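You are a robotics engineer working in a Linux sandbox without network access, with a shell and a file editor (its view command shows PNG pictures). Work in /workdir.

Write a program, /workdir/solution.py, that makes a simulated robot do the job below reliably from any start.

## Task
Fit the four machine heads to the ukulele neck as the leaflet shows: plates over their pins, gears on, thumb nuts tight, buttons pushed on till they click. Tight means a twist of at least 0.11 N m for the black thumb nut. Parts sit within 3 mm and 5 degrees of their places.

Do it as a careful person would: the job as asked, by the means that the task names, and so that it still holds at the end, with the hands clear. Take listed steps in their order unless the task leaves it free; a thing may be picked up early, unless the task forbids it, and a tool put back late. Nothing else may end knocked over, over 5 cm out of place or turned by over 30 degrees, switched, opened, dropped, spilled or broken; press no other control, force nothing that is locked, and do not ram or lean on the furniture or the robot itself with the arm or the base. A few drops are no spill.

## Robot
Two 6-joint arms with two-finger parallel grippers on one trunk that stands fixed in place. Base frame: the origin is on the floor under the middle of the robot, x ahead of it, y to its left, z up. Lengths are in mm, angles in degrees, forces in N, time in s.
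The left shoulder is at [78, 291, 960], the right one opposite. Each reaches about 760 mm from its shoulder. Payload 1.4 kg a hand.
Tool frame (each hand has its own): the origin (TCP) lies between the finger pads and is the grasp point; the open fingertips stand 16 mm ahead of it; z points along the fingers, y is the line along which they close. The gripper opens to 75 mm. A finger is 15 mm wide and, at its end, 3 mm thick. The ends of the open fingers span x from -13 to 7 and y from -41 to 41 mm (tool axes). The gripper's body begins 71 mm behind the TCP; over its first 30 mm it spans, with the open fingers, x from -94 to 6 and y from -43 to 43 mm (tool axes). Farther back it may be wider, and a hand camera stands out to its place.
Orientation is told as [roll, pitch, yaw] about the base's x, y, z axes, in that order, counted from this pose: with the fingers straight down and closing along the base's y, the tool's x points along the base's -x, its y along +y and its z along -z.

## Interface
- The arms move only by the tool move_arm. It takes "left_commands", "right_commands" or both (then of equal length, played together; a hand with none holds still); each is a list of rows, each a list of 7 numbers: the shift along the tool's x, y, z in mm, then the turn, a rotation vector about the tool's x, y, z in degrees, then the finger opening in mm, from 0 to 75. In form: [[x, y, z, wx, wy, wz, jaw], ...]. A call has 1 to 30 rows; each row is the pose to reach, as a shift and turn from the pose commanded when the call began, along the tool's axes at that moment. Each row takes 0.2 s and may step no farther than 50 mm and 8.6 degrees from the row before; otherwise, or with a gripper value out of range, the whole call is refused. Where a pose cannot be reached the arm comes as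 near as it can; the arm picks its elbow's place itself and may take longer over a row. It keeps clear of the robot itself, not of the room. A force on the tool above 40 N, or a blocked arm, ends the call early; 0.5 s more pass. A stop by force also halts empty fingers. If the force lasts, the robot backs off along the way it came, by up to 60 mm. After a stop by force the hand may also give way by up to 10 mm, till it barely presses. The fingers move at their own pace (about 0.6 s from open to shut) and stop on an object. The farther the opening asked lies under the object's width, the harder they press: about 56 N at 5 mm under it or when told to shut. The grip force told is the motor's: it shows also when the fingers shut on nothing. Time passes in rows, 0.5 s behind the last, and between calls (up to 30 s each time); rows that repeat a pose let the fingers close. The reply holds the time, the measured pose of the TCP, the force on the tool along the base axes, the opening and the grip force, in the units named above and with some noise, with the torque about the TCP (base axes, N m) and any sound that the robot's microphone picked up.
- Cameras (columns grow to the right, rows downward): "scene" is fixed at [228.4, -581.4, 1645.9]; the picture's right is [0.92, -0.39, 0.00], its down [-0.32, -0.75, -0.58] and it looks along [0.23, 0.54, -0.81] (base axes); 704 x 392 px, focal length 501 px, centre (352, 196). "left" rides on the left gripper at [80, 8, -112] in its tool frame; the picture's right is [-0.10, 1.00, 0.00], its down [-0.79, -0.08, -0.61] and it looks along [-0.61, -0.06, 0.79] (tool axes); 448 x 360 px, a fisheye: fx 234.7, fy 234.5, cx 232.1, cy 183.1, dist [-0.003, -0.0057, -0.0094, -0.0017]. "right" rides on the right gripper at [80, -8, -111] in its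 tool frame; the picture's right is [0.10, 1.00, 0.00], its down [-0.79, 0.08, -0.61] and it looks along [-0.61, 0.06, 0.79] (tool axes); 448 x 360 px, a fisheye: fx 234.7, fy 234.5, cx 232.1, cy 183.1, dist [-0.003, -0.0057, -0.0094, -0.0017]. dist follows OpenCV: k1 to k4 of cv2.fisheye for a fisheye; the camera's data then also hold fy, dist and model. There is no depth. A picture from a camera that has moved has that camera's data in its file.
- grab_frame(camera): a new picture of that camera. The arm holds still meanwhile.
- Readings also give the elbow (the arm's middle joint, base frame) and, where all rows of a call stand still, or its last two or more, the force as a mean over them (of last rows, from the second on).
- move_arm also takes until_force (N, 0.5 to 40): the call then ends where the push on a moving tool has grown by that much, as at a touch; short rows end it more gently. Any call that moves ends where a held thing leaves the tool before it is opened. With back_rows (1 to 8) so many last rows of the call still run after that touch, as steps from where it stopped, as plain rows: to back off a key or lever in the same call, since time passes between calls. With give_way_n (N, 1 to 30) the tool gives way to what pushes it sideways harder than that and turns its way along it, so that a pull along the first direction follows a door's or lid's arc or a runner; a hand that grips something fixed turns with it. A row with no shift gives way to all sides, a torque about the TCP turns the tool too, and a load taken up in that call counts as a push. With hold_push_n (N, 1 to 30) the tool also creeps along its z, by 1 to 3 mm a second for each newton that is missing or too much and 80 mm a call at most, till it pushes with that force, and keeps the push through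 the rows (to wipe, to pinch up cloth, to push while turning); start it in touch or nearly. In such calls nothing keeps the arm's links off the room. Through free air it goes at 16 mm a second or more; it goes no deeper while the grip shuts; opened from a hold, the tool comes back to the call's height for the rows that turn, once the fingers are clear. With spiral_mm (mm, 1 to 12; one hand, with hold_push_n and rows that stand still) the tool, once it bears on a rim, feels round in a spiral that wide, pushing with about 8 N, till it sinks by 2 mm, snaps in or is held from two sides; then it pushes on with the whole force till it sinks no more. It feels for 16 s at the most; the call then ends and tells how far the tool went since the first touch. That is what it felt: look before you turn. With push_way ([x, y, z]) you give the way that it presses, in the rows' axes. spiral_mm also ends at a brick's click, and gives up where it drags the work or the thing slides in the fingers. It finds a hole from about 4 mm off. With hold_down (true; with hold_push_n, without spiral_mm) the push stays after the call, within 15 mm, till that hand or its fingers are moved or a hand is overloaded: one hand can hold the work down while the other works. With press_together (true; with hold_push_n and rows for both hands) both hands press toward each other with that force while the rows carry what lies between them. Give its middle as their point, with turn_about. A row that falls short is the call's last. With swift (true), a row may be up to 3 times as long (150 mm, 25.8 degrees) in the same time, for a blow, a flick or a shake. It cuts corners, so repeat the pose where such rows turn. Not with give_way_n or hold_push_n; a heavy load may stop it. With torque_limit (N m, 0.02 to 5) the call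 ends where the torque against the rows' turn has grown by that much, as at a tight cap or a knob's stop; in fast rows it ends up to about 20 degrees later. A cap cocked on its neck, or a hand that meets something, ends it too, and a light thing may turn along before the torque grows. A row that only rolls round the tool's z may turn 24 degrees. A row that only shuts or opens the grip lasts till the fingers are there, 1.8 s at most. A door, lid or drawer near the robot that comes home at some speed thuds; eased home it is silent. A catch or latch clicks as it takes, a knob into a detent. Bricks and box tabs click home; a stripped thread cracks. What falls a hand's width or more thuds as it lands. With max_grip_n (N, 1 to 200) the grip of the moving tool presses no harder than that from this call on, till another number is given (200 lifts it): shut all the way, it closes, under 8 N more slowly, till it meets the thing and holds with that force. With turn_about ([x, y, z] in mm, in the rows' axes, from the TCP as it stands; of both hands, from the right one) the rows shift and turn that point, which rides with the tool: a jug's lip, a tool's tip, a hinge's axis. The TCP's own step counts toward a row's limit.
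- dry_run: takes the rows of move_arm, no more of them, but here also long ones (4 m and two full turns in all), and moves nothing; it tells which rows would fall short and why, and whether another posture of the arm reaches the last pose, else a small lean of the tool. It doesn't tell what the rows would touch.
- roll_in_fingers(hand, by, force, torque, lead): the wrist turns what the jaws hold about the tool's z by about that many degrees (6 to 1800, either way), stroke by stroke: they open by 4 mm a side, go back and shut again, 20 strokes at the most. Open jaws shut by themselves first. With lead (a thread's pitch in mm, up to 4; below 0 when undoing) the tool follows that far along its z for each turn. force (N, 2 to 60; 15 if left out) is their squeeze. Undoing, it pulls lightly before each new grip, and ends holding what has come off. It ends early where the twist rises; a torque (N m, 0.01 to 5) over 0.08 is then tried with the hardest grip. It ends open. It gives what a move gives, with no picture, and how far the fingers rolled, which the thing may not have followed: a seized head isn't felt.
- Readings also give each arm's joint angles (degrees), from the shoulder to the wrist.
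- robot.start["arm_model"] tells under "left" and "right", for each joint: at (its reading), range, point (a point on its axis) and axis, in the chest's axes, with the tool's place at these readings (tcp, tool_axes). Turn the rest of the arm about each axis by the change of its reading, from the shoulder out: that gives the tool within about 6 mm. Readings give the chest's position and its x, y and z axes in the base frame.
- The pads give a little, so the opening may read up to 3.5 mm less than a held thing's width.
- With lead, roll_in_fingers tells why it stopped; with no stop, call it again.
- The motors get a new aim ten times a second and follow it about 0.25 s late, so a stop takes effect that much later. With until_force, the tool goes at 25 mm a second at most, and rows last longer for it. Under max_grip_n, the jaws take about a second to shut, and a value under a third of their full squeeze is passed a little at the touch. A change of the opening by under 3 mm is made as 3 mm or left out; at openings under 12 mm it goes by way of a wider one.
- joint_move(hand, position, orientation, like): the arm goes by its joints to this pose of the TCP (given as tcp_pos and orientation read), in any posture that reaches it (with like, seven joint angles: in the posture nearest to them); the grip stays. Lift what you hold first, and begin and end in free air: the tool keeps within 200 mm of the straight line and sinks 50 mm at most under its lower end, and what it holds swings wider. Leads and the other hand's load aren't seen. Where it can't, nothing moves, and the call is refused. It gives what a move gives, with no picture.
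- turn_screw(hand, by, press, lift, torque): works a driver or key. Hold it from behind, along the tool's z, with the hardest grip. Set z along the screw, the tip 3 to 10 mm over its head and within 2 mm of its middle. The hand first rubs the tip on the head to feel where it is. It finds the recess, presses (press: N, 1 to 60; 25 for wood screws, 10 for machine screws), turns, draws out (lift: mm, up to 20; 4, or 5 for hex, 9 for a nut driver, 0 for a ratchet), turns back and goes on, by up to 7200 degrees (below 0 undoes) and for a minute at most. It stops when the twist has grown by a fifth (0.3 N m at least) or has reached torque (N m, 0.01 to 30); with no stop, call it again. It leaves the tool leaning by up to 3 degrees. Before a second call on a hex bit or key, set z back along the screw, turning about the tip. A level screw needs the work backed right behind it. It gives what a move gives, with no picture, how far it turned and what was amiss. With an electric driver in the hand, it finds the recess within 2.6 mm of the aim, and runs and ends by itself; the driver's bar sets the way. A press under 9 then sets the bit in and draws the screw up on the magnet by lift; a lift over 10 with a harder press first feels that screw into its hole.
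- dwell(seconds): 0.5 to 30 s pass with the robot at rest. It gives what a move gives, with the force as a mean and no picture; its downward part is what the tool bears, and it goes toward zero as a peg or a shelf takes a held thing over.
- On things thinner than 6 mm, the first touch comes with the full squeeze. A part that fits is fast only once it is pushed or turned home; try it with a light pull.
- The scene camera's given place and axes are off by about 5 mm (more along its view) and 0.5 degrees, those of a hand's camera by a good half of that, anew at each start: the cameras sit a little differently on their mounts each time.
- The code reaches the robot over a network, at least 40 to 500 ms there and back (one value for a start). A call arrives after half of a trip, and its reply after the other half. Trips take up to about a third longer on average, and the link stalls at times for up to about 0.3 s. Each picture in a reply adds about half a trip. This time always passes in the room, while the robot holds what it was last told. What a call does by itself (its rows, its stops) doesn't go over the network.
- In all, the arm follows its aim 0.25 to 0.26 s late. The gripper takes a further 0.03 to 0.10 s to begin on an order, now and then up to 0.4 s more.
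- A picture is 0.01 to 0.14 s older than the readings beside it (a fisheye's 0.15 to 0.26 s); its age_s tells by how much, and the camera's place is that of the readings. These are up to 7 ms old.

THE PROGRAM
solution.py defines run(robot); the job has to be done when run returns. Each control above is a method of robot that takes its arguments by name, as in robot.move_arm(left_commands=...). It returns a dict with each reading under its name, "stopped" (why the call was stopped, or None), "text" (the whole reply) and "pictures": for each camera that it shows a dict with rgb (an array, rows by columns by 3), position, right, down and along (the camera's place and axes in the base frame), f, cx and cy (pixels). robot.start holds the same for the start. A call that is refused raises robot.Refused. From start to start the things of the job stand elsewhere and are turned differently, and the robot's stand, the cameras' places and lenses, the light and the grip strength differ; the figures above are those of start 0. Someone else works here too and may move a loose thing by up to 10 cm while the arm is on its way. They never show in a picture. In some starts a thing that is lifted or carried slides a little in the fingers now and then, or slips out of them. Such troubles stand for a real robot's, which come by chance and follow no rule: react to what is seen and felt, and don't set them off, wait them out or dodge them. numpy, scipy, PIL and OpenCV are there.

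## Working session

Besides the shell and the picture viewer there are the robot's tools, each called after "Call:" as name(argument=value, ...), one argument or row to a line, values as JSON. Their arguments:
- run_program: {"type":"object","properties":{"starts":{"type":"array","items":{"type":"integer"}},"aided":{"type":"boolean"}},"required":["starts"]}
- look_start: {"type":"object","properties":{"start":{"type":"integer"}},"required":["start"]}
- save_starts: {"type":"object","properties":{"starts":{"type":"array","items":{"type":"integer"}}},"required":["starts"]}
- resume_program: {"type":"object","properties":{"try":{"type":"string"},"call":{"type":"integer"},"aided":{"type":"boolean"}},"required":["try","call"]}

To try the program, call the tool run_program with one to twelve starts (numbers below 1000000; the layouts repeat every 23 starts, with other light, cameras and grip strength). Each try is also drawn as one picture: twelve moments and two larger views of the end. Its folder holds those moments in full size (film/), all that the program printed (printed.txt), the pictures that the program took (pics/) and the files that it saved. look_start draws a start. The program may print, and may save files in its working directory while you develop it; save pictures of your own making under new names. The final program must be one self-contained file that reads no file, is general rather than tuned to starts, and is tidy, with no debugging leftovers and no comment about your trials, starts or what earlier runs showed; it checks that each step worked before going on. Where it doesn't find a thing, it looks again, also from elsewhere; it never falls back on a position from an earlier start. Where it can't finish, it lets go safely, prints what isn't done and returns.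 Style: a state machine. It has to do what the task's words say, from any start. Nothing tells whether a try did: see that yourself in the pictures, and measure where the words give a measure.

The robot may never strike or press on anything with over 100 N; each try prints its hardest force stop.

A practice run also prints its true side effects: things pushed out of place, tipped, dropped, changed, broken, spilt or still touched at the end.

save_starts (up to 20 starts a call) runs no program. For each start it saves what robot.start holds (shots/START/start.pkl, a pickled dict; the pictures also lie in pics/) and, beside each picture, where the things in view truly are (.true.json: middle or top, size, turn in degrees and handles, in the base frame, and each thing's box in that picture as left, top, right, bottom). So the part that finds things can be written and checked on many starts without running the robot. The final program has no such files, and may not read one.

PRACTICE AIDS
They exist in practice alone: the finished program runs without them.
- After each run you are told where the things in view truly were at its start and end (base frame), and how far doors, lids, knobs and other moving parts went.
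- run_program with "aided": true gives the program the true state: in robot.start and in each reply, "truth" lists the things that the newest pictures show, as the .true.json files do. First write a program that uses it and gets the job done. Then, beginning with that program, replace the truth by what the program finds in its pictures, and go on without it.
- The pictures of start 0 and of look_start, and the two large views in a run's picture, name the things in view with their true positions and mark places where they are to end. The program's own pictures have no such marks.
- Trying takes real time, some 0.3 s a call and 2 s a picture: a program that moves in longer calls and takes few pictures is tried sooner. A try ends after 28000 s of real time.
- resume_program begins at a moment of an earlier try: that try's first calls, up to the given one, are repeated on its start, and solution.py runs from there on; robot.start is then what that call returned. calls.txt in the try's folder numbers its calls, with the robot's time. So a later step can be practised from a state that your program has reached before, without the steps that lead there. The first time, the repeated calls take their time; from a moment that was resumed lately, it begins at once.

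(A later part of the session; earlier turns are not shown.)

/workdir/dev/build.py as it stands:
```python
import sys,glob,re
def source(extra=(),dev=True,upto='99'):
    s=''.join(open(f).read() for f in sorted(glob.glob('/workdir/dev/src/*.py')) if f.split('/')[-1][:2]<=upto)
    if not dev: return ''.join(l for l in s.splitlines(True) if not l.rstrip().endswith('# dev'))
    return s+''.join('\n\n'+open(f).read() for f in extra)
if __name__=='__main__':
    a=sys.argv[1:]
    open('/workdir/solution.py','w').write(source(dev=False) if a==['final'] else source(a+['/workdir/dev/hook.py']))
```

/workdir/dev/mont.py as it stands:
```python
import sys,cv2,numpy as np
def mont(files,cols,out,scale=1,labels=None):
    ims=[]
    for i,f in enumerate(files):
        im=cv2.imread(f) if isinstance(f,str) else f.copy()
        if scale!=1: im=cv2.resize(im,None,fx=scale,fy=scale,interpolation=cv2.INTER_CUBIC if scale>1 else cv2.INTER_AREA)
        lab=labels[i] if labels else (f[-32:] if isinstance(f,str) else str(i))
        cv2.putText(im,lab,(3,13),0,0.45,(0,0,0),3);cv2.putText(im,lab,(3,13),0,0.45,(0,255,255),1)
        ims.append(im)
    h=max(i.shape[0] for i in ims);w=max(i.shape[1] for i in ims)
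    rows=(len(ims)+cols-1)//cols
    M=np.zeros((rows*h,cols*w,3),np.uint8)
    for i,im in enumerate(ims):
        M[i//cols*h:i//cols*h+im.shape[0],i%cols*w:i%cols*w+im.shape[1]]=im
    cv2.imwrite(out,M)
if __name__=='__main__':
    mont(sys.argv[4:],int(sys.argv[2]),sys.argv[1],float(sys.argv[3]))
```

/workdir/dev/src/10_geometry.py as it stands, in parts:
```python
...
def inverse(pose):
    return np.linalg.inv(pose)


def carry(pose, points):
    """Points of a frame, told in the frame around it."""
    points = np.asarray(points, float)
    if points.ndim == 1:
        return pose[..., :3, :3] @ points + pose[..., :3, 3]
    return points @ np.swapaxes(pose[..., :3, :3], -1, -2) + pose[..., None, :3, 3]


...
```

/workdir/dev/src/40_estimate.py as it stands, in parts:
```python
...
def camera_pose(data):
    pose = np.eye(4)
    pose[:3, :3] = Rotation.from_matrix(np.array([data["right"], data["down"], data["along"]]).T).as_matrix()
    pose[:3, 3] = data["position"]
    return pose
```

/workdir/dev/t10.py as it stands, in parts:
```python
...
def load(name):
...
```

View /workdir/out/m.png

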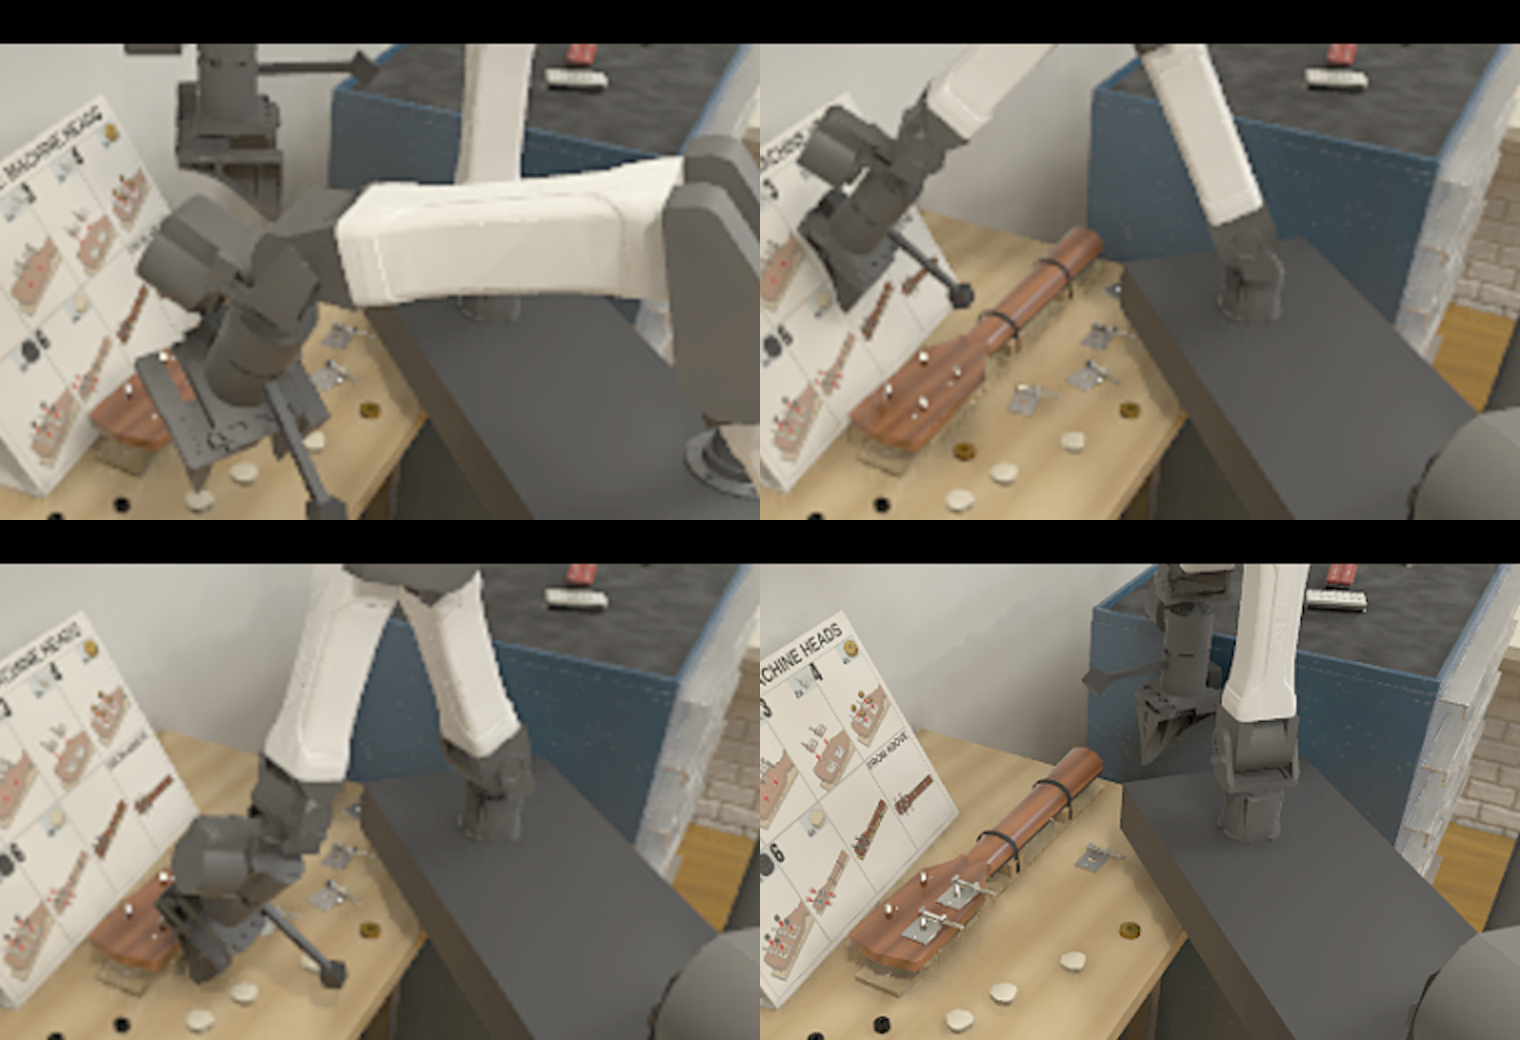

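```bash
cd /workdir; python3 - <<'E'
import sys;sys.path.insert(0,'dev')
from lib import *
ims=[]
for L in (14,0,18):
    s=pickle.load(open(f'shots/{L}/start.pkl','rb'));p=s['pictures']['scene'];im=np.ascontiguousarray(p['rgb'][...,::-1]);im=(255*(im/255.)**0.55).astype(np.uint8)
    im=cv2.resize(im,None,fx=2,fy=2,interpolation=cv2.INTER_CUBIC);C=inverse(camera_pose(p))
    def pr(X):
        X=carry(C,X);return ((X[:,:2]/X[:,2:]*p['f']+(p['cx'],p['cy']))*2).astype(np.int32)
    for z,c in ((897,(0,0,255)),(850,(0,255,255)),(838,(0,255,0)),(790,(255,0,0))):
        cv2.polylines(im,[pr(np.array([(-65,-412,z),(165,-412,z),(165,412,z),(-65,412,z)],float))],True,c,1,cv2.LINE_AA)
    ims.append(im);print(L,s['chest position'],p['position'],im.shape)
w=max(i.shape[1] for i in ims)
cv2.imwrite('out/m.png',np.vstack([np.pad(i,((0,0),(0,w-i.shape[1]),(0,0))) for i in ims[:2]]))
E
```

```text
14 [-0.0, 0.1, 959.9] [ 481.   540.8 1090.4] (784, 1408, 3)
0 [0.0, 0.0, 960.2] [ 228.4 -581.4 1645.9] (784, 1408, 3)
18 [-0.0, 0.0, 960.0] [ 390.6 -119.3 1763.8] (784, 1408, 3)
```

View /workdir/out/m.png

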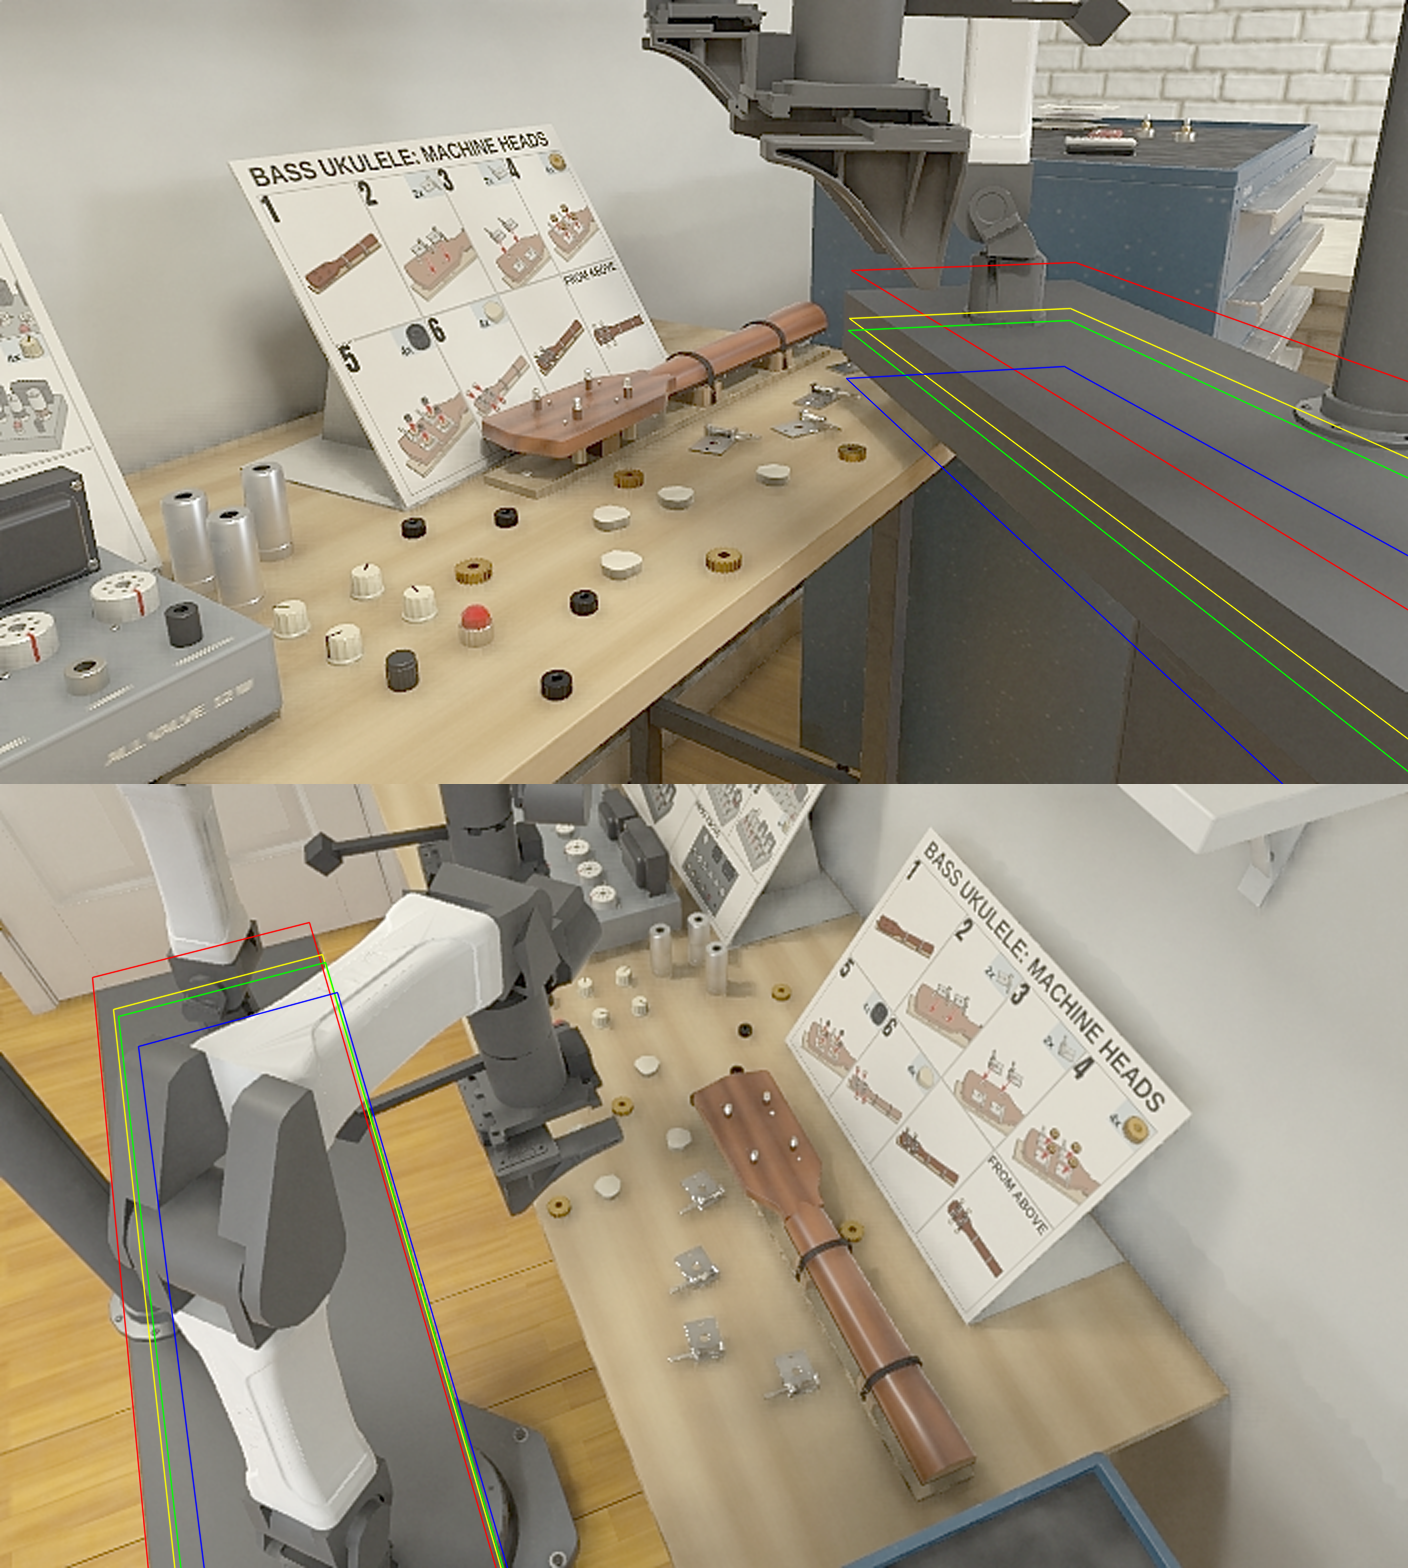

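```bash
cd /workdir && python3 dev/build.py final && grep -n "PLATFORM" dev/src/*.py && sed -n 1,200p dev/src/65_room.py
```

```text
dev/src/20_shapes.py:134:PLATFORM = Shape([Solid(box((-65, 165), (-412, 412), (850, 897)), None)])
dev/src/65_room.py:35:        beyond_platform = box_distance(self.cells, PLATFORM.corners.min(0)[:2], PLATFORM.corners.max(0)[:2]) > 45
dev/src/65_room.py:55:        front, side = PLATFORM.corners.max(0)[:2] + 45
dev/src/65_room.py:108:    for shape, pose, doubt in ((PLATFORM, np.eye(4), 12), (NECK, shop.neck.pose, 0), (LEAFLET, shop.leaflet.pose, 4)):
dev/src/70_shop.py:54:        screens = [(view.fingers, into @ view.model.pose_at(view.q)), (PLATFORM, into)]
dev/src/70_shop.py:112:        found = [box_distance(points, PLATFORM.corners.min(0), PLATFORM.corners.max(0)) - 8]


# ----------------------------------------------------------------------------------- the room

def box_distance(points, low, high):
    over = np.maximum(np.subtract(low, points), points - high)
    return np.linalg.norm(np.maximum(over, 0), axis=-1) + np.minimum(over.max(-1), 0)


def hand_balls(gap):
    """Balls (x, y, z, radius) that cover the hand; the first eight are the fingers' ends."""
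    ends = [(5.5, 1.5, 15, 1.5), (-3, 1.5, 15, 1.5), (4, 3, 0, 3), (-16, 2.5, 0, 3)]
    roots = [(1, 6, -20, 6), (-35, 5, -20, 6), (-3, 10, -42, 10), (-32, 9, -42, 10), (-62, 8, -42, 10),
             (-5, 12, -62, 12), (-45, 12, -62, 12), (-83, 12, -62, 12)]
    ridges = [(4.5, 5.5, -10, 2), (4.5, 9.5, -21, 2), (4.5, 13.5, -31, 2), (4.5, 17, -41, 2), (-47, 5, -28, 3), (-72, 7, -44, 4)]
    fingers = [(x, way * (gap / 2 + y), z, r) for x, y, z, r in ends + roots + ridges for way in (-1, 1)]
    body = [(x, y, -86, 17) for x in (-10, -44, -78) for y in (-30, 30)]
    return np.array(fingers + body + [(-44, 0, -125, 34), (-44, 0, -170, 40), (30, 0, -140, 12), (86, 0, -119, 24)], float)


class Heights:
    """How high things stand on the bench, carved out of the views that show it bare.

    Shiny things mirror the bench in their flanks, so up to some height a top alone counts too."""

    CELL, CORNER, CELLS = 3.0, np.array([0.0, -750.0]), (310, 500)
    LEVELS = np.array([4, 12, 22, 33, 44, 54, 64, 74, 95, 130, 180, 240.0])
    SHINY = 75
    excess = 0

    def __init__(self, shop):
        self.floor = shop.bench.pose[2, 3]
        self.cells = self.CORNER + self.CELL * grid(*map(np.arange, self.CELLS))
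        standing = np.ones(len(self.cells), bool)
        beyond_platform = box_distance(self.cells, PLATFORM.corners.min(0)[:2], PLATFORM.corners.max(0)[:2]) > 45
        self.layers, self.known = [], self.under(shop.loose(KINDS, 0.6))
        for level in self.LEVELS:
            points = np.c_[self.cells, np.full(len(self.cells), self.floor + level)]
            seen, clear, bare = sum(self.votes(view, points[standing], shop) for view in shop.survey)
            if not self.layers:
                self.bare = ((bare >= 1) & (bare >= 0.7 * seen)).reshape(self.CELLS)
                _, patches, sizes, _ = cv2.connectedComponentsWithStats(
                    cv2.morphologyEx(self.bare.astype(np.uint8), cv2.MORPH_CLOSE, np.ones((15, 15), np.uint8)))
                self.top = (patches > 0) & (sizes[patches, cv2.CC_STAT_AREA] > 2000)
            standing[standing] = (seen > 0) & (clear < 0.25 * seen)
            layer = standing & beyond_platform
            if 20 < level < self.SHINY:
                over = self.top.ravel() & beyond_platform
                layer[over] |= self.floating(shop, points[over])
            self.layers.append(cv2.morphologyEx(layer.reshape(self.CELLS).astype(np.uint8), cv2.MORPH_OPEN, np.ones((3, 3), np.uint8)))
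        self.wall_in()

    def wall_in(self):
        """Beside the robot, furniture may stand unseen wherever the bench is not."""
        front, side = PLATFORM.corners.max(0)[:2] + 45
        beside = ((self.cells[:, 0] < front) & (np.abs(self.cells[:, 1]) > side)).reshape(self.CELLS)
        for layer in self.layers[4:]:
            layer[beside & ~self.top] = 1
        self.bare[0] = False
        self.leave_out([])

    def under(self, parts):
        near = [np.linalg.norm(self.cells - part.middle[:2], axis=1) < part.shape.radius + 7 for part in parts]
        return np.any(near + [np.zeros(len(self.cells), bool)], axis=0).reshape(self.CELLS)

    def behind(self, view, points):
        """Where the rays through the points meet the bench."""
        eye = view.camera[:3, 3]
        return eye + (points - eye) * (eye[2] - self.floor) / np.maximum(eye[2] - points[:, 2:], 1)

    def votes(self, view, points, shop):
        """A view's votes, with the known parts counted as bare bench."""
        votes = view.votes(points, shop)
        return np.maximum(votes, votes[0] * self.at(self.known, self.behind(view, points)))

    def floating(self, shop, points):
        """Which points hide the bench from several views and lie in front of it in hardly any."""
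        seen = clear = hiding = 0
        for view in shop.survey:
            votes = self.votes(view, points, shop)
            seen, clear = seen + votes[0], clear + votes[1]
            hiding = hiding + (votes[0] > votes[1]) * self.at(self.top, self.behind(view, points))
        return (hiding >= 2) & (seen >= 3) & (clear < 0.2 * seen)

    def leave_out(self, parts):
        """Parts are kept track of one by one, so their places count as bare here."""
        near = self.under(parts)
        self.bare |= near
        for layer in self.layers[:4]:
            layer[near] = 0
        self.distances = np.dstack([self.spread(1 - layer) for layer in self.layers])

    def spread(self, free):
        return np.minimum(cv2.distanceTransform(free.astype(np.uint8), cv2.DIST_L2, 5) * self.CELL, 300)

    def at(self, table, points):
        index = np.clip(np.round((points[..., :2] - self.CORNER) / self.CELL), 0, np.subtract(self.CELLS, 1)).astype(int)
        return table[index[..., 0], index[..., 1]]

    def distance(self, points):
        over = np.maximum(points[..., 2:] - self.floor - np.append(self.LEVELS[1:], 300), 0)
        return np.sqrt((self.at(self.distances, points) ** 2 + over ** 2).min(-1)) + self.excess


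def unscreened(shop, eye, points, beyond=1.0, margin=2):
    """Which rays from the eye to the points, drawn out that many times, miss the platform, the neck and the leaflet."""
    free = np.ones(len(points), bool)
    for shape, pose, doubt in ((PLATFORM, np.eye(4), 12), (NECK, shop.neck.pose, 0), (LEAFLET, shop.leaflet.pose, 4)):
        into = inverse(pose)
        for solid in shape.body[:2]:
            free[free] = solid.entry(carry(into, eye), carry(into, points[free]), margin + doubt) > beyond
    return free


class View:
    """A picture with the readings that belong to it."""

    def __init__(self, picture, arm):
        self.picture, self.model, self.q = picture, arm.model, arm.model.q
        self.fingers = finger_shape(round(arm.gap, 1))

    def cameras(self, x):
        return self.model.camera_poses(x, self.q)

    @property
    def camera(self):
        return self.cameras(self.model.belief.mean)

    def open_pixels(self):
        """Where the picture shows the room and not the hand."""
        pixels = grid(*map(np.arange, self.picture.size // 4)) * 4 + 1.5
        into = inverse(self.model.pose_at(self.q)) @ self.camera
        hidden = self.fingers.hides(into[:3, 3], carry(into, 400 * self.picture.rays(pixels)), 2.5)
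        mask = (self.picture.shows(pixels) & ~hidden).reshape(self.picture.size // 4).T
        return cv2.resize(mask.astype(np.float32), self.picture.size.tolist(), interpolation=cv2.INTER_NEAREST)

    def colours(self, points):
        """The colours that the picture has at points of the room, and which of them it shows."""
        pixels = self.picture.project(carry(inverse(self.camera), points))
        return sample(self.picture.colour, pixels), sample(self.open_pixels, pixels) > 0.5

    def detail(self):
        """The picture's small dark and light marks."""
        bright = self.picture.colour[..., 2]
        marks = np.clip(cv2.GaussianBlur(bright, (0, 0), 1.2) - cv2.GaussianBlur(bright, (0, 0), 6), -0.2, 0.2)
        return marks * cv2.erode(self.open_pixels, np.ones((13, 13), np.uint8))

    def votes(self, points, shop):
        """For each point: seen; seen in front of the bench or the floor; seen in front of the bench."""
        colour, shown = self.colours(points)
        shown &= np.linalg.norm(points - self.camera[:3, 3], axis=1) < 650
        shown[shown] = unscreened(shop, self.camera[:3, 3], points[shown], 3)
        bare = likeness("bench", colour) > 0.5
        floor = (colour[:, 0] > 0.1) & (colour[:, 1] > 0.15)
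        return np.array([shown, shown & (bare | floor), shown & bare], int)
```

```bash
cd /workdir && cat dev/src/70_shop.py
```

```text
class Shop:
    """What is known about the bench and both arms, with the means to look and to move safely."""

    def __init__(self, robot):
        self.robot, self.belief = robot, Filter()
        self.arms = [Arm(robot, self.belief, side) for side in SIDES]
        self.bench_colours = {side: [np.array([0.2, 0.44, 4.8])] for side in SIDES}
        self.bench = self.neck = self.leaflet = self.heights = None
        self.parts, self.landmarks, self.survey, self.misses, self.fitted = [], [], [], [], set()
        self.random = np.random.default_rng(0)

    def other(self, arm):
        return self.arms[1 - self.arms.index(arm)]

    def nearest_first(self, place):
        return sorted(self.arms, key=lambda arm: np.linalg.norm(arm.linkage.foot - place))

    def loose(self, kinds, trust=0.4):
        return [part for part in self.parts if part.kind in kinds and part.parent is self.bench and part.trust > trust]

    def fitted_parts(self, kind):
        return [part for part in self.parts if part.kind == kind and part.parent is self.neck]

    def part_at(self, place, kind):
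        distances = {part: np.linalg.norm(part.middle - place) for part in self.parts if part.parent is self.bench or part.kind == kind}
        return min((part for part in distances if distances[part] < 20), key=distances.get, default=None)

    def on_headstock(self, points):
        local = carry(inverse(self.neck.pose), points)
        return (self.beside_neck(points) < 0) & (local[..., 1] > -100) & (local[..., 2] > -15)

    def on_bench(self, part):
        return part.parent is self.bench and not self.on_headstock(part.middle)

    # ---- looking

    def look(self, arm):
        """Take a picture and set the hand's pose right by the neck and the gears on it, if they show."""
        data = self.robot.grab_frame(camera=arm.side)["pictures"][arm.side]
        colours = self.bench_colours[arm.side]
        leeway = np.array([0.025, 0.045, 0.35]) if len(colours) > 6 else np.inf
        picture = Picture(data, np.median(colours[-1:] if len(colours) < 3 else colours[1:16], axis=0), leeway)
        colours.append(picture.bench_colour)
        view = View(picture, arm)
        view.anchored = self.neck is not None and self.measure(view, self.neck, 0.45, 40)
        near = [part for part in self.landmarks if np.linalg.norm(part.middle - view.camera[:3, 3]) < 220]
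        view.anchored |= sum(self.measure(view, part, 0.65, 25) for part in near) > 1
        return view

    def tracker(self, view, shape, thing=None):
        into = inverse(view.camera)
        screens = [(view.fingers, into @ view.model.pose_at(view.q)), (PLATFORM, into)]
        screens += [(other.shape, into @ other.pose) for other in [self.neck, self.leaflet] + self.parts
                    if other is not None and other is not thing]
        return Tracker(view.picture, shape, screens)

    def measure(self, view, thing, support=0.5, count=12, slack=None):
        """Correct the estimates by a thing's outline. False if the picture doesn't bear it out.

        The slack tells how far the thing may have shifted since it was last seen."""
        shapes, least_rise = {self.bench: (LYING_SHAPES, 0.62), self.neck: (SEATED_SHAPES, -1)}.get(thing.parent, (LIFTED_SHAPES, 0.5))
        edgewise = thing.kind == "gear" and unit((inverse(thing.pose) @ view.camera)[:3, 3])[2] < least_rise
        shape = thing.shape if thing.is_tipped or edgewise else shapes.get(thing.kind, thing.shape)
        return self.take_in(self.tracker(view, shape, thing), thing, support, count, slack,
                            lambda x: inverse(view.cameras(x)) @ thing.poses(x))

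    def shows(self, view, thing):
        """Whether enough of a thing's outline should be in a view."""
        return len(self.tracker(view, thing.shape, thing).outline(inverse(view.camera) @ thing.pose)[0]) >= 25

    def measure_fingers(self, view):
        return self.take_in(Tracker(view.picture, view.fingers, []), None, 0.6, 40, None,
                            lambda x: inverse(view.cameras(x)) @ view.model.true_poses(x, view.q))

    def take_in(self, tracker, thing, support, count, slack, function):
        expected, slope = self.belief.linearise(function)
        cov = slope @ self.belief.cov @ slope.T
        sighting, shifted = tracker.find(expected, cov), False
        if slack is not None:
            wide = cov + np.diag(np.square(slack))
            other = tracker.find(expected, wide)
            shifted = (other.support > sighting.support + np.interp(other.support, (0.5, 0.7), (0.4, 0.15))
                       or other.support > 0.8 and other.snugness > sighting.snugness + 0.12)
            if shifted:
                sighting, cov = other, wide
        off = twist_of(inverse(expected) @ sighting.pose)
        surprise = np.sqrt(off @ np.linalg.solve(cov + 1e-3 * np.eye(6), off))
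        good = sighting.support >= support and sighting.count >= count and surprise < 7
        trace("sight", (thing.kind if thing else "fingers") + "*" * bool(shifted), tracker, sighting, off, cov, surprise, good)  # dev
        if good:
            if shifted:
                self.belief.loosen(thing, slack)
            self.belief.update(function, sighting.pose, sighting.information, sighting.pull)
        return good

    def note_touch(self, thing, point, base, level):
        """A point of a hand or of what it holds rests at a level of the bench's or the neck's frame."""
        def place(x):
            return frame(carry(inverse(base.poses(x)) @ thing.poses(x), point))

        seen = place(self.belief.mean)
        trace("touch", seen[2, 3] - level)  # dev
        seen[2, 3] = level
        self.belief.update(place, seen, np.diag([0, 0, 1 / 0.4 ** 2, 0, 0, 0]), np.zeros(6))

    # ---- keeping clear

    def distances(self, points):
        """From points to the nearest obstacle but the arms, the bench's top, the neck and the loose parts."""
        found = [box_distance(points, PLATFORM.corners.min(0), PLATFORM.corners.max(0)) - 8]
        if self.leaflet is not None:
            local = carry(inverse(self.leaflet.pose @ spin(1, 30)), points)
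            found.append(box_distance(local, (0, -210, -100), (150, 210, 297)))
        if self.heights is not None:
            found.append(self.heights.distance(points))
        return np.min(found, axis=0)

    def beside_neck(self, points):
        """How far points lie beside the neck and its cradle, seen from above."""
        local = carry(inverse(self.neck.pose), points)[..., :2]
        head = (local @ HEADSTOCK_SIDES[:, :2].T + HEADSTOCK_SIDES[:, 2]).max(-1)
        return np.minimum(head, box_distance(local, *CRADLE))

    def from_neck(self, points, coming=()):
        """From points to the bench, the neck and its posts, and to the shafts and buttons that it has or that are coming."""
        local, beside = carry(inverse(self.neck.pose), points), self.beside_neck(points)
        over, posts = local[..., 2] - 4 * (local[..., 1] < -100), np.array((36, 45, 21) if self.fitted or coming else (27, 38, 18))
        found = [np.hypot(np.maximum(beside, 0), np.maximum(over, 0)) + np.minimum(np.maximum(beside, over), 0),
                 box_distance(local, -posts, posts), local[..., 2] + NECK_HEIGHT]
        for seat in range(len(SEATS)):
            on_shaft = carry(inverse(SEATS[seat]), local) - (0, SHAFT_Y, SHAFT_Z)
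            for kind, corners in (("plate", [(SHAFT_END, -6, -6), (0, 6, 6)]), ("button", [(-57, -14, -5), (-30, 14, 5)])):
                if kind in coming or (kind, seat) in self.fitted:
                    found.append(box_distance(on_shaft, *corners))
        return np.min(found, axis=0)

    def from_parts(self, points, skipped):
        """From points to the loose parts."""
        room = np.inf
        for part in self.parts:
            if part not in skipped and part.parent is self.bench:
                local = carry(inverse(part.pose), points)
                room = np.minimum(room, box_distance(local, part.shape.corners.min(0), part.shape.corners.max(0)))
        return room

    def is_roofed(self, part, poses, coming):
        """For each pose of a part on the bench, whether the headstock, a shaft or a button is over it."""
        points = carry(poses, part.shape.dots)
        points[..., 2] = self.neck.pose[2, 3] + SHAFT_Z
        return (self.beside_neck(points).min(-1) < -4) | (self.from_neck(points, coming).min(-1) < 2)

    def overlap(self, shape, pose):
        """How deep a shape at a pose would reach into the headstock or into what is fitted to it."""
        points = carry(pose, shape.dots)
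        depths = [NECK.solids[0].depth(carry(inverse(raised(self.neck.pose, 1)), points))]
        for part in self.parts:
            if part.parent is self.neck:
                depths += [solid.depth(carry(inverse(part.pose), points)) for solid in part.shape.body]
                depths += [solid.depth(carry(inverse(pose) @ part.pose, part.shape.dots)) for solid in shape.body]
        return np.concatenate(depths).max()

    def crowding(self, hands, gap, skip):
        """For each pose of a hand, whether the ends of its fingers meet something that stands on the headstock."""
        ends, met = carry(hands, grid((6.7, 1, -4), (-gap / 2 - 2, gap / 2 + 2), [15])), False
        for thing in [self.neck] + [part for part in self.parts if part.parent is self.neck and part is not skip]:
            local = carry(inverse(thing.pose), ends)
            for solid in thing.shape.solids:
                if solid.corners[:, 2].max() > 5:
                    met = met | (solid.depth(local) > -0.5).any(-1)
        return met

    def clearance(self, arm, q, gap, skip=None, working=False, coming=()):
        """The least room round the hand in each posture. At work, the fingers' ends may touch down."""
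        balls = hand_balls(gap)
        if arm.held is not None and not working:
            load = carry(arm.held.seen_from(arm.model), arm.held.shape.dots)
            balls = np.vstack([balls, np.pad(load, ((0, 0), (0, 1)))])
        points = carry(arm.model.pose_at(q), balls[:, :3])
        room = self.distances(points)
        if not working:
            other = self.other(arm)
            elbow, wrist, tool = other.linkage.links(other.model.q)
            for ball in (*np.linspace(elbow[:3, 3], wrist[:3, 3], 4), *carry(tool, [(-44, 0, -150), (-44, 0, -50), (60, 0, -115)])):
                room = np.minimum(room, np.linalg.norm(points - ball, axis=-1) - 85)
        shoulder = carry(frame(arm.linkage.foot) @ spin(2, q[..., 0]), (arm.linkage.offset, 0, 0))
        elbow, wrist = (link[..., :3, 3] for link in arm.linkage.links(q)[:2])
        for share, radius in ((-0.1, 75), (0.25, 55), (0.5, 50)):
            room = np.minimum(room, np.linalg.norm(points - (shoulder + share * (elbow - shoulder))[..., None, :], axis=-1) - radius)
        if self.neck is not None:
            below = self.from_neck(points, coming)
            if working:
                ends = points[..., :8, :]
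                below[..., :8] = np.where(ends[..., 2] > self.neck.pose[2, 3] - 5, 99, self.beside_neck(ends))
            room = np.minimum(room, below)
        room = np.minimum(room, self.from_parts(points, [skip]))
        forearm = self.distances(np.stack([wrist, (3 * wrist + elbow) / 4], -2)) - 50
        return np.minimum((room - balls[:, 3]).min(-1), forearm.min(-1))

    def roomy_rise(self, arm, goal, gap):
        """How far above a pose the hand has room enough to come in at speed."""
        rises = np.arange(0, 61, 10)
        q = arm.model.joints_for(frame(np.outer(rises, -DOWN)) @ goal)
        return rises[np.argmax((arm.linkage.spare(q) > 2) * (100 + np.minimum(self.clearance(arm, q, gap), 18)) - rises / 20)]

    def travel(self, arm, goal, jaw=None, settle=True):
        """Go to a true pose of the hand, rising and drawing in as far as the way needs."""
        if self.clearance(arm, arm.model.q, arm.gap) < 2:
            arm.lift(25)
        start, end = arm.aimed_joints, arm.model.joints_for(arm.within_reach(goal))
        gap = max(arm.gap, jaw or 0)
        need = min(22.0, self.clearance(arm, np.array([start, end]), gap).min() - 1.5)
        routes = []
        for rise, draw in itertools.product((0, 30, 60, 100, 150, 220), (0, 40, 100)):
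            top = min(arm.pose[2, 3], goal[2, 3]) + rise
            vias = [self.drawn_in(arm, q, top, draw) for q in (start, end)]
            stops = [start, *vias, end]
            route = np.concatenate([np.linspace(a, b, count) for a, b, count in zip(stops, stops[1:], (9, 24, 9))])
            if arm.linkage.spare(route).min() > min(3, arm.linkage.spare(np.array([start, end])).min() - 0.1):
                room = self.clearance(arm, route, gap)
                short = max(need - room.min(), 0) + max(22 - room[13:-13].min(), 0) * ramp(np.abs(end - start).max(), 5, 12)
                routes.append((30 * short + rise + draw, stops[1:]))
                if short == 0 and draw == 0:
                    break
        if not routes:
            raise Trouble("no way leads there")
        arm.move(min(routes, key=lambda route: route[0])[1], jaw, settle)

    @staticmethod
    def drawn_in(arm, q, top, draw):
        pose = arm.linkage.pose(q)
        pose[:2, 3] -= draw * unit(pose[:2, 3] - arm.linkage.foot[:2])
        pose[2, 3] += max(top - arm.model.pose_at(q)[2, 3], 0)
        return arm.linkage.joints(pose)

    def park(self, arm):
        swing = 12 * np.sign(arm.linkage.foot[1])
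        goal = lookout(arm, swing, 240, 50, 0)
        if np.linalg.norm(arm.pose[:3, 3] - goal[:3, 3]) > 30:
            self.travel(arm, goal, settle=False)


def hand_pose(place, heading, tilt, point=TIP):
    """The hand with a point of it at a place, the fingers leaning toward a heading and closing level."""
    return frame(place) @ spin(2, heading) @ spin(1, 180 - np.asarray(tilt, float)) @ frame(-np.asarray(point))


def lookout(arm, swing, out, up, tilt, turn=0):
    """A pose told from the arm's own shoulder."""
    place = carry(frame(arm.linkage.foot) @ spin(2, swing) @ frame(np.stack(np.broadcast_arrays(out, 0, up), -1)), (0, 0, 0))
    return hand_pose(place, np.add(swing, turn), tilt, (0, 0, 0))
```

```bash
cd /workdir && cat dev/t47.py; timeout 100 python3 dev/t47.py 2>&1 | tail -40; cat dev/mock.py | head -80
```

```text
from lib import *
import re
out=pickle.load(open('runs/044_start14/probe.pkl','rb'));b=hand_balls(0);lo,hi=PLATFORM.corners.min(0),PLATFORM.corners.max(0)
T={}
for z,h,t in out:
    m=re.search(r'short: rows? (\d+)',t);n=int(m.group(1)) if m else 31
    y=-580+6*(n-3)
    p=hand_pose((60,y,z),h,0);d=box_distance(carry(p,b[:,:3]),lo,hi)-b[:,3]
    T.setdefault(z,[]).append(f'{-412-y:4d}/{d.min():3.0f}' if 3<n<31 else f'   r{n:<4d}')
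print('    ',*[f'{h:8d}' for h in range(-180,1,15)])
for z in T: print(z,' ',*T[z])
         -180     -165     -150     -135     -120     -105      -90      -75      -60      -45      -30      -15        0
700      r2      60/ 17   84/ 20  102/ 21  108/ 14  114/ 11  114/  9  114/ 11  102/  8   84/  4   66/  4   48/  6   60/ 20
730      r2      60/ 14   78/ 12   90/  6  102/  5  108/  2  108/ -1  102/ -4   96/ -1   78/ -6   60/ -6   54/  8   60/ 18
745      r2      54/  8   54/-12   42/-41   66/-31   78/-28   78/-31   72/-34   36/-41   42/-41   48/-18   54/  8   60/ 13
760      r2      60/ 14   54/-12   48/-26   48/-26   66/-26   72/-26   60/-26   36/-26   42/-26   48/-18   54/  8   60/ 13
775      r2      36/ -7   36/-11   36/-11   30/-11   42/-11   42/-11   30/-11   36/-11   42/-11   48/-10   54/ 11   54/  7
790      r2      36/ -7   36/ -1   36/  4   30/  4   42/  4   42/  4   24/  4   30/  4   36/  4   36/ -1   36/ -7   36/-11
805      r2      30/ -6   30/ -3   30/  3   30/ 10   48/ 19   48/ 19   36/ 19   30/ 10   30/  3   30/ -3   30/ -6   30/ -7
820      r2      24/  2   30/ 10   24/  8   36/ 23   48/ 34   48/ 34   36/ 26   24/ 11   24/  8   30/ 10   24/  2   24/  0
840      r2      24/  5   18/ -0   24/  8   24/ 11   42/ 32   48/ 42   36/ 26   24/ 11   24/  8   24/  6   24/  5   18/ -2
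860      r2       r31      r31      r31     18/  8   42/ 34   42/ 36   30/ 22    r31      r31      r31      r31      r31  
880      r2       r31      r31      r31      6/ -1   30/ 24   36/ 30   24/ 18    r31      r31      r31      r31      r31  
"state machine on a kinematic fake robot with stubbed vision: catches slips of the pen and planning dead ends"
import lib,sys,random
from lib import *
L=int(sys.argv[1]);P=float(sys.argv[2]) if len(sys.argv)>2 else 0;verbose=len(sys.argv)>3
rnd=random.Random(L)
shop=load_shop(L)
if L==0:
    for k,xy in (('gear',(595,-108)),('nut',(592,35))):
        p=Thing(shop.belief,k,SHAPES[k],shop.bench,flat(*xy),np.zeros(6));p.trust=.8;shop.parts.append(p)
real=[p for k in KINDS for p in sorted(shop.loose([k]),key=lambda p:-p.trust)[:4]]
class Fake:
    class Refused(Exception): pass
    def __init__(s): s.start=shop.robot.start;s.r={k:v for k,v in s.start.items() if k!='pictures'};s.r['stopped']=None;s.rows=0;s.pose={a:read_pose(s.start,a) for a in SIDES};s.strokes=0
    def move_arm(s,**k):
        side='left' if 'left_commands' in k else 'right';rows=np.array(k[side+'_commands']);s.rows+=len(rows)+4
        s.pose[side]=p=s.pose[side]@twisted(rows[-1,:6]);r=dict(s.r)
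        r[side+'_tcp_pos']=p[:3,3];r[side+'_orientation']=Rotation.from_matrix((p@spin(1,-180))[:3,:3]).as_euler('xyz',degrees=True)
        r[side+'_finger_gap']=max(rows[-1,6],KINDS[job.part.kind].width-1.5) if job.part is not None and STATE not in('slide_out','make_room') else rows[-1,6]
        r[side+'_wrist_torque']=[0,0,.3 if STATE=='tighten' or job.turner and job.turner.turned>2200 else 0];r['heard']='snap';r[side+'_force']=[0,0,2.];r['stopped']='force' if rnd.random()<P/25 else None
        if r['stopped'] and rnd.random()<.3: r[side+'_finger_gap']=0
        s.r=r;return r
robot=Fake();shop.robot=robot
for a in shop.arms: a.robot=robot
job=Job.__new__(Job);lib.Shop=lambda r:shop;Job.__init__(job,robot)
STATE=''
def note(*a):
    global STATE
    if a[0]=='STATE': STATE=a[1]
    if a[0]=='PLAN': print(f'{a[1]}{a[2]}',a[3][:2].round().astype(int),f'{a[4][0]}{a[6]:.0f}{"" if a[7] else "via"}:{a[8]:.0f}/{a[9]:.0f}',end=' | ' if not verbose else '\n',flush=True)
    elif a[0]=='RAKE': print(*a,end=' | ')
    elif a[0] in('rise','SLIDE','LEAFLET','PUSH AT','excess'): print(a[0],*[np.round(x) if x is not None else x for x in a[1:]],end=' | ')
    elif a[0]=='shaft gap': print('S',end=' ')
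    elif verbose and a[0]=='STATE': print(' >',a[1])
lib.note=note
class V: anchored=True
lib.survey=lambda s:None;lib.take_stock=lambda *a:[]
type(shop).look=lambda s,arm:V()
type(shop).measure=lambda s,*a,**k:rnd.random()>P
type(shop).shows=lambda s,*a:True
type(shop).note_touch=lambda *a:None
lib.confirm=lambda s,v,p,d=1:rnd.random()>P
def look_round(s,kinds,c,reach,enough):
    found=[p for p in s.loose(kinds,.5)];enough(found);return found
lib.look_round=look_round
def newly_found(s,kind,place):
    back=[p for p in real if p not in s.parts and p.kind==kind];s.parts+=back;return back
lib.newly_found=newly_found
def sight(s):
    s.nut.local=s.seat@frame((0,0,10+max(6-s.turned/360,0)));s.plate.put(shop.neck,s.seat@spin(2,3 if s.pauses==0 else float(os.environ.get('YAW',0))),ON_PIN)
NutTurner.sight=sight
lib.Heights=lambda s:s.heights
ButtonPusher.is_captive=(lambda f:lambda s:f(s) or True)(ButtonPusher.is_captive)
Arm.strain=lambda s,*a:np.zeros(6)
t=time.time();print('LAYOUT',L);job.run();print(f'sim {robot.rows*.2:.0f} cpu {time.time()-t:.0f}')
```

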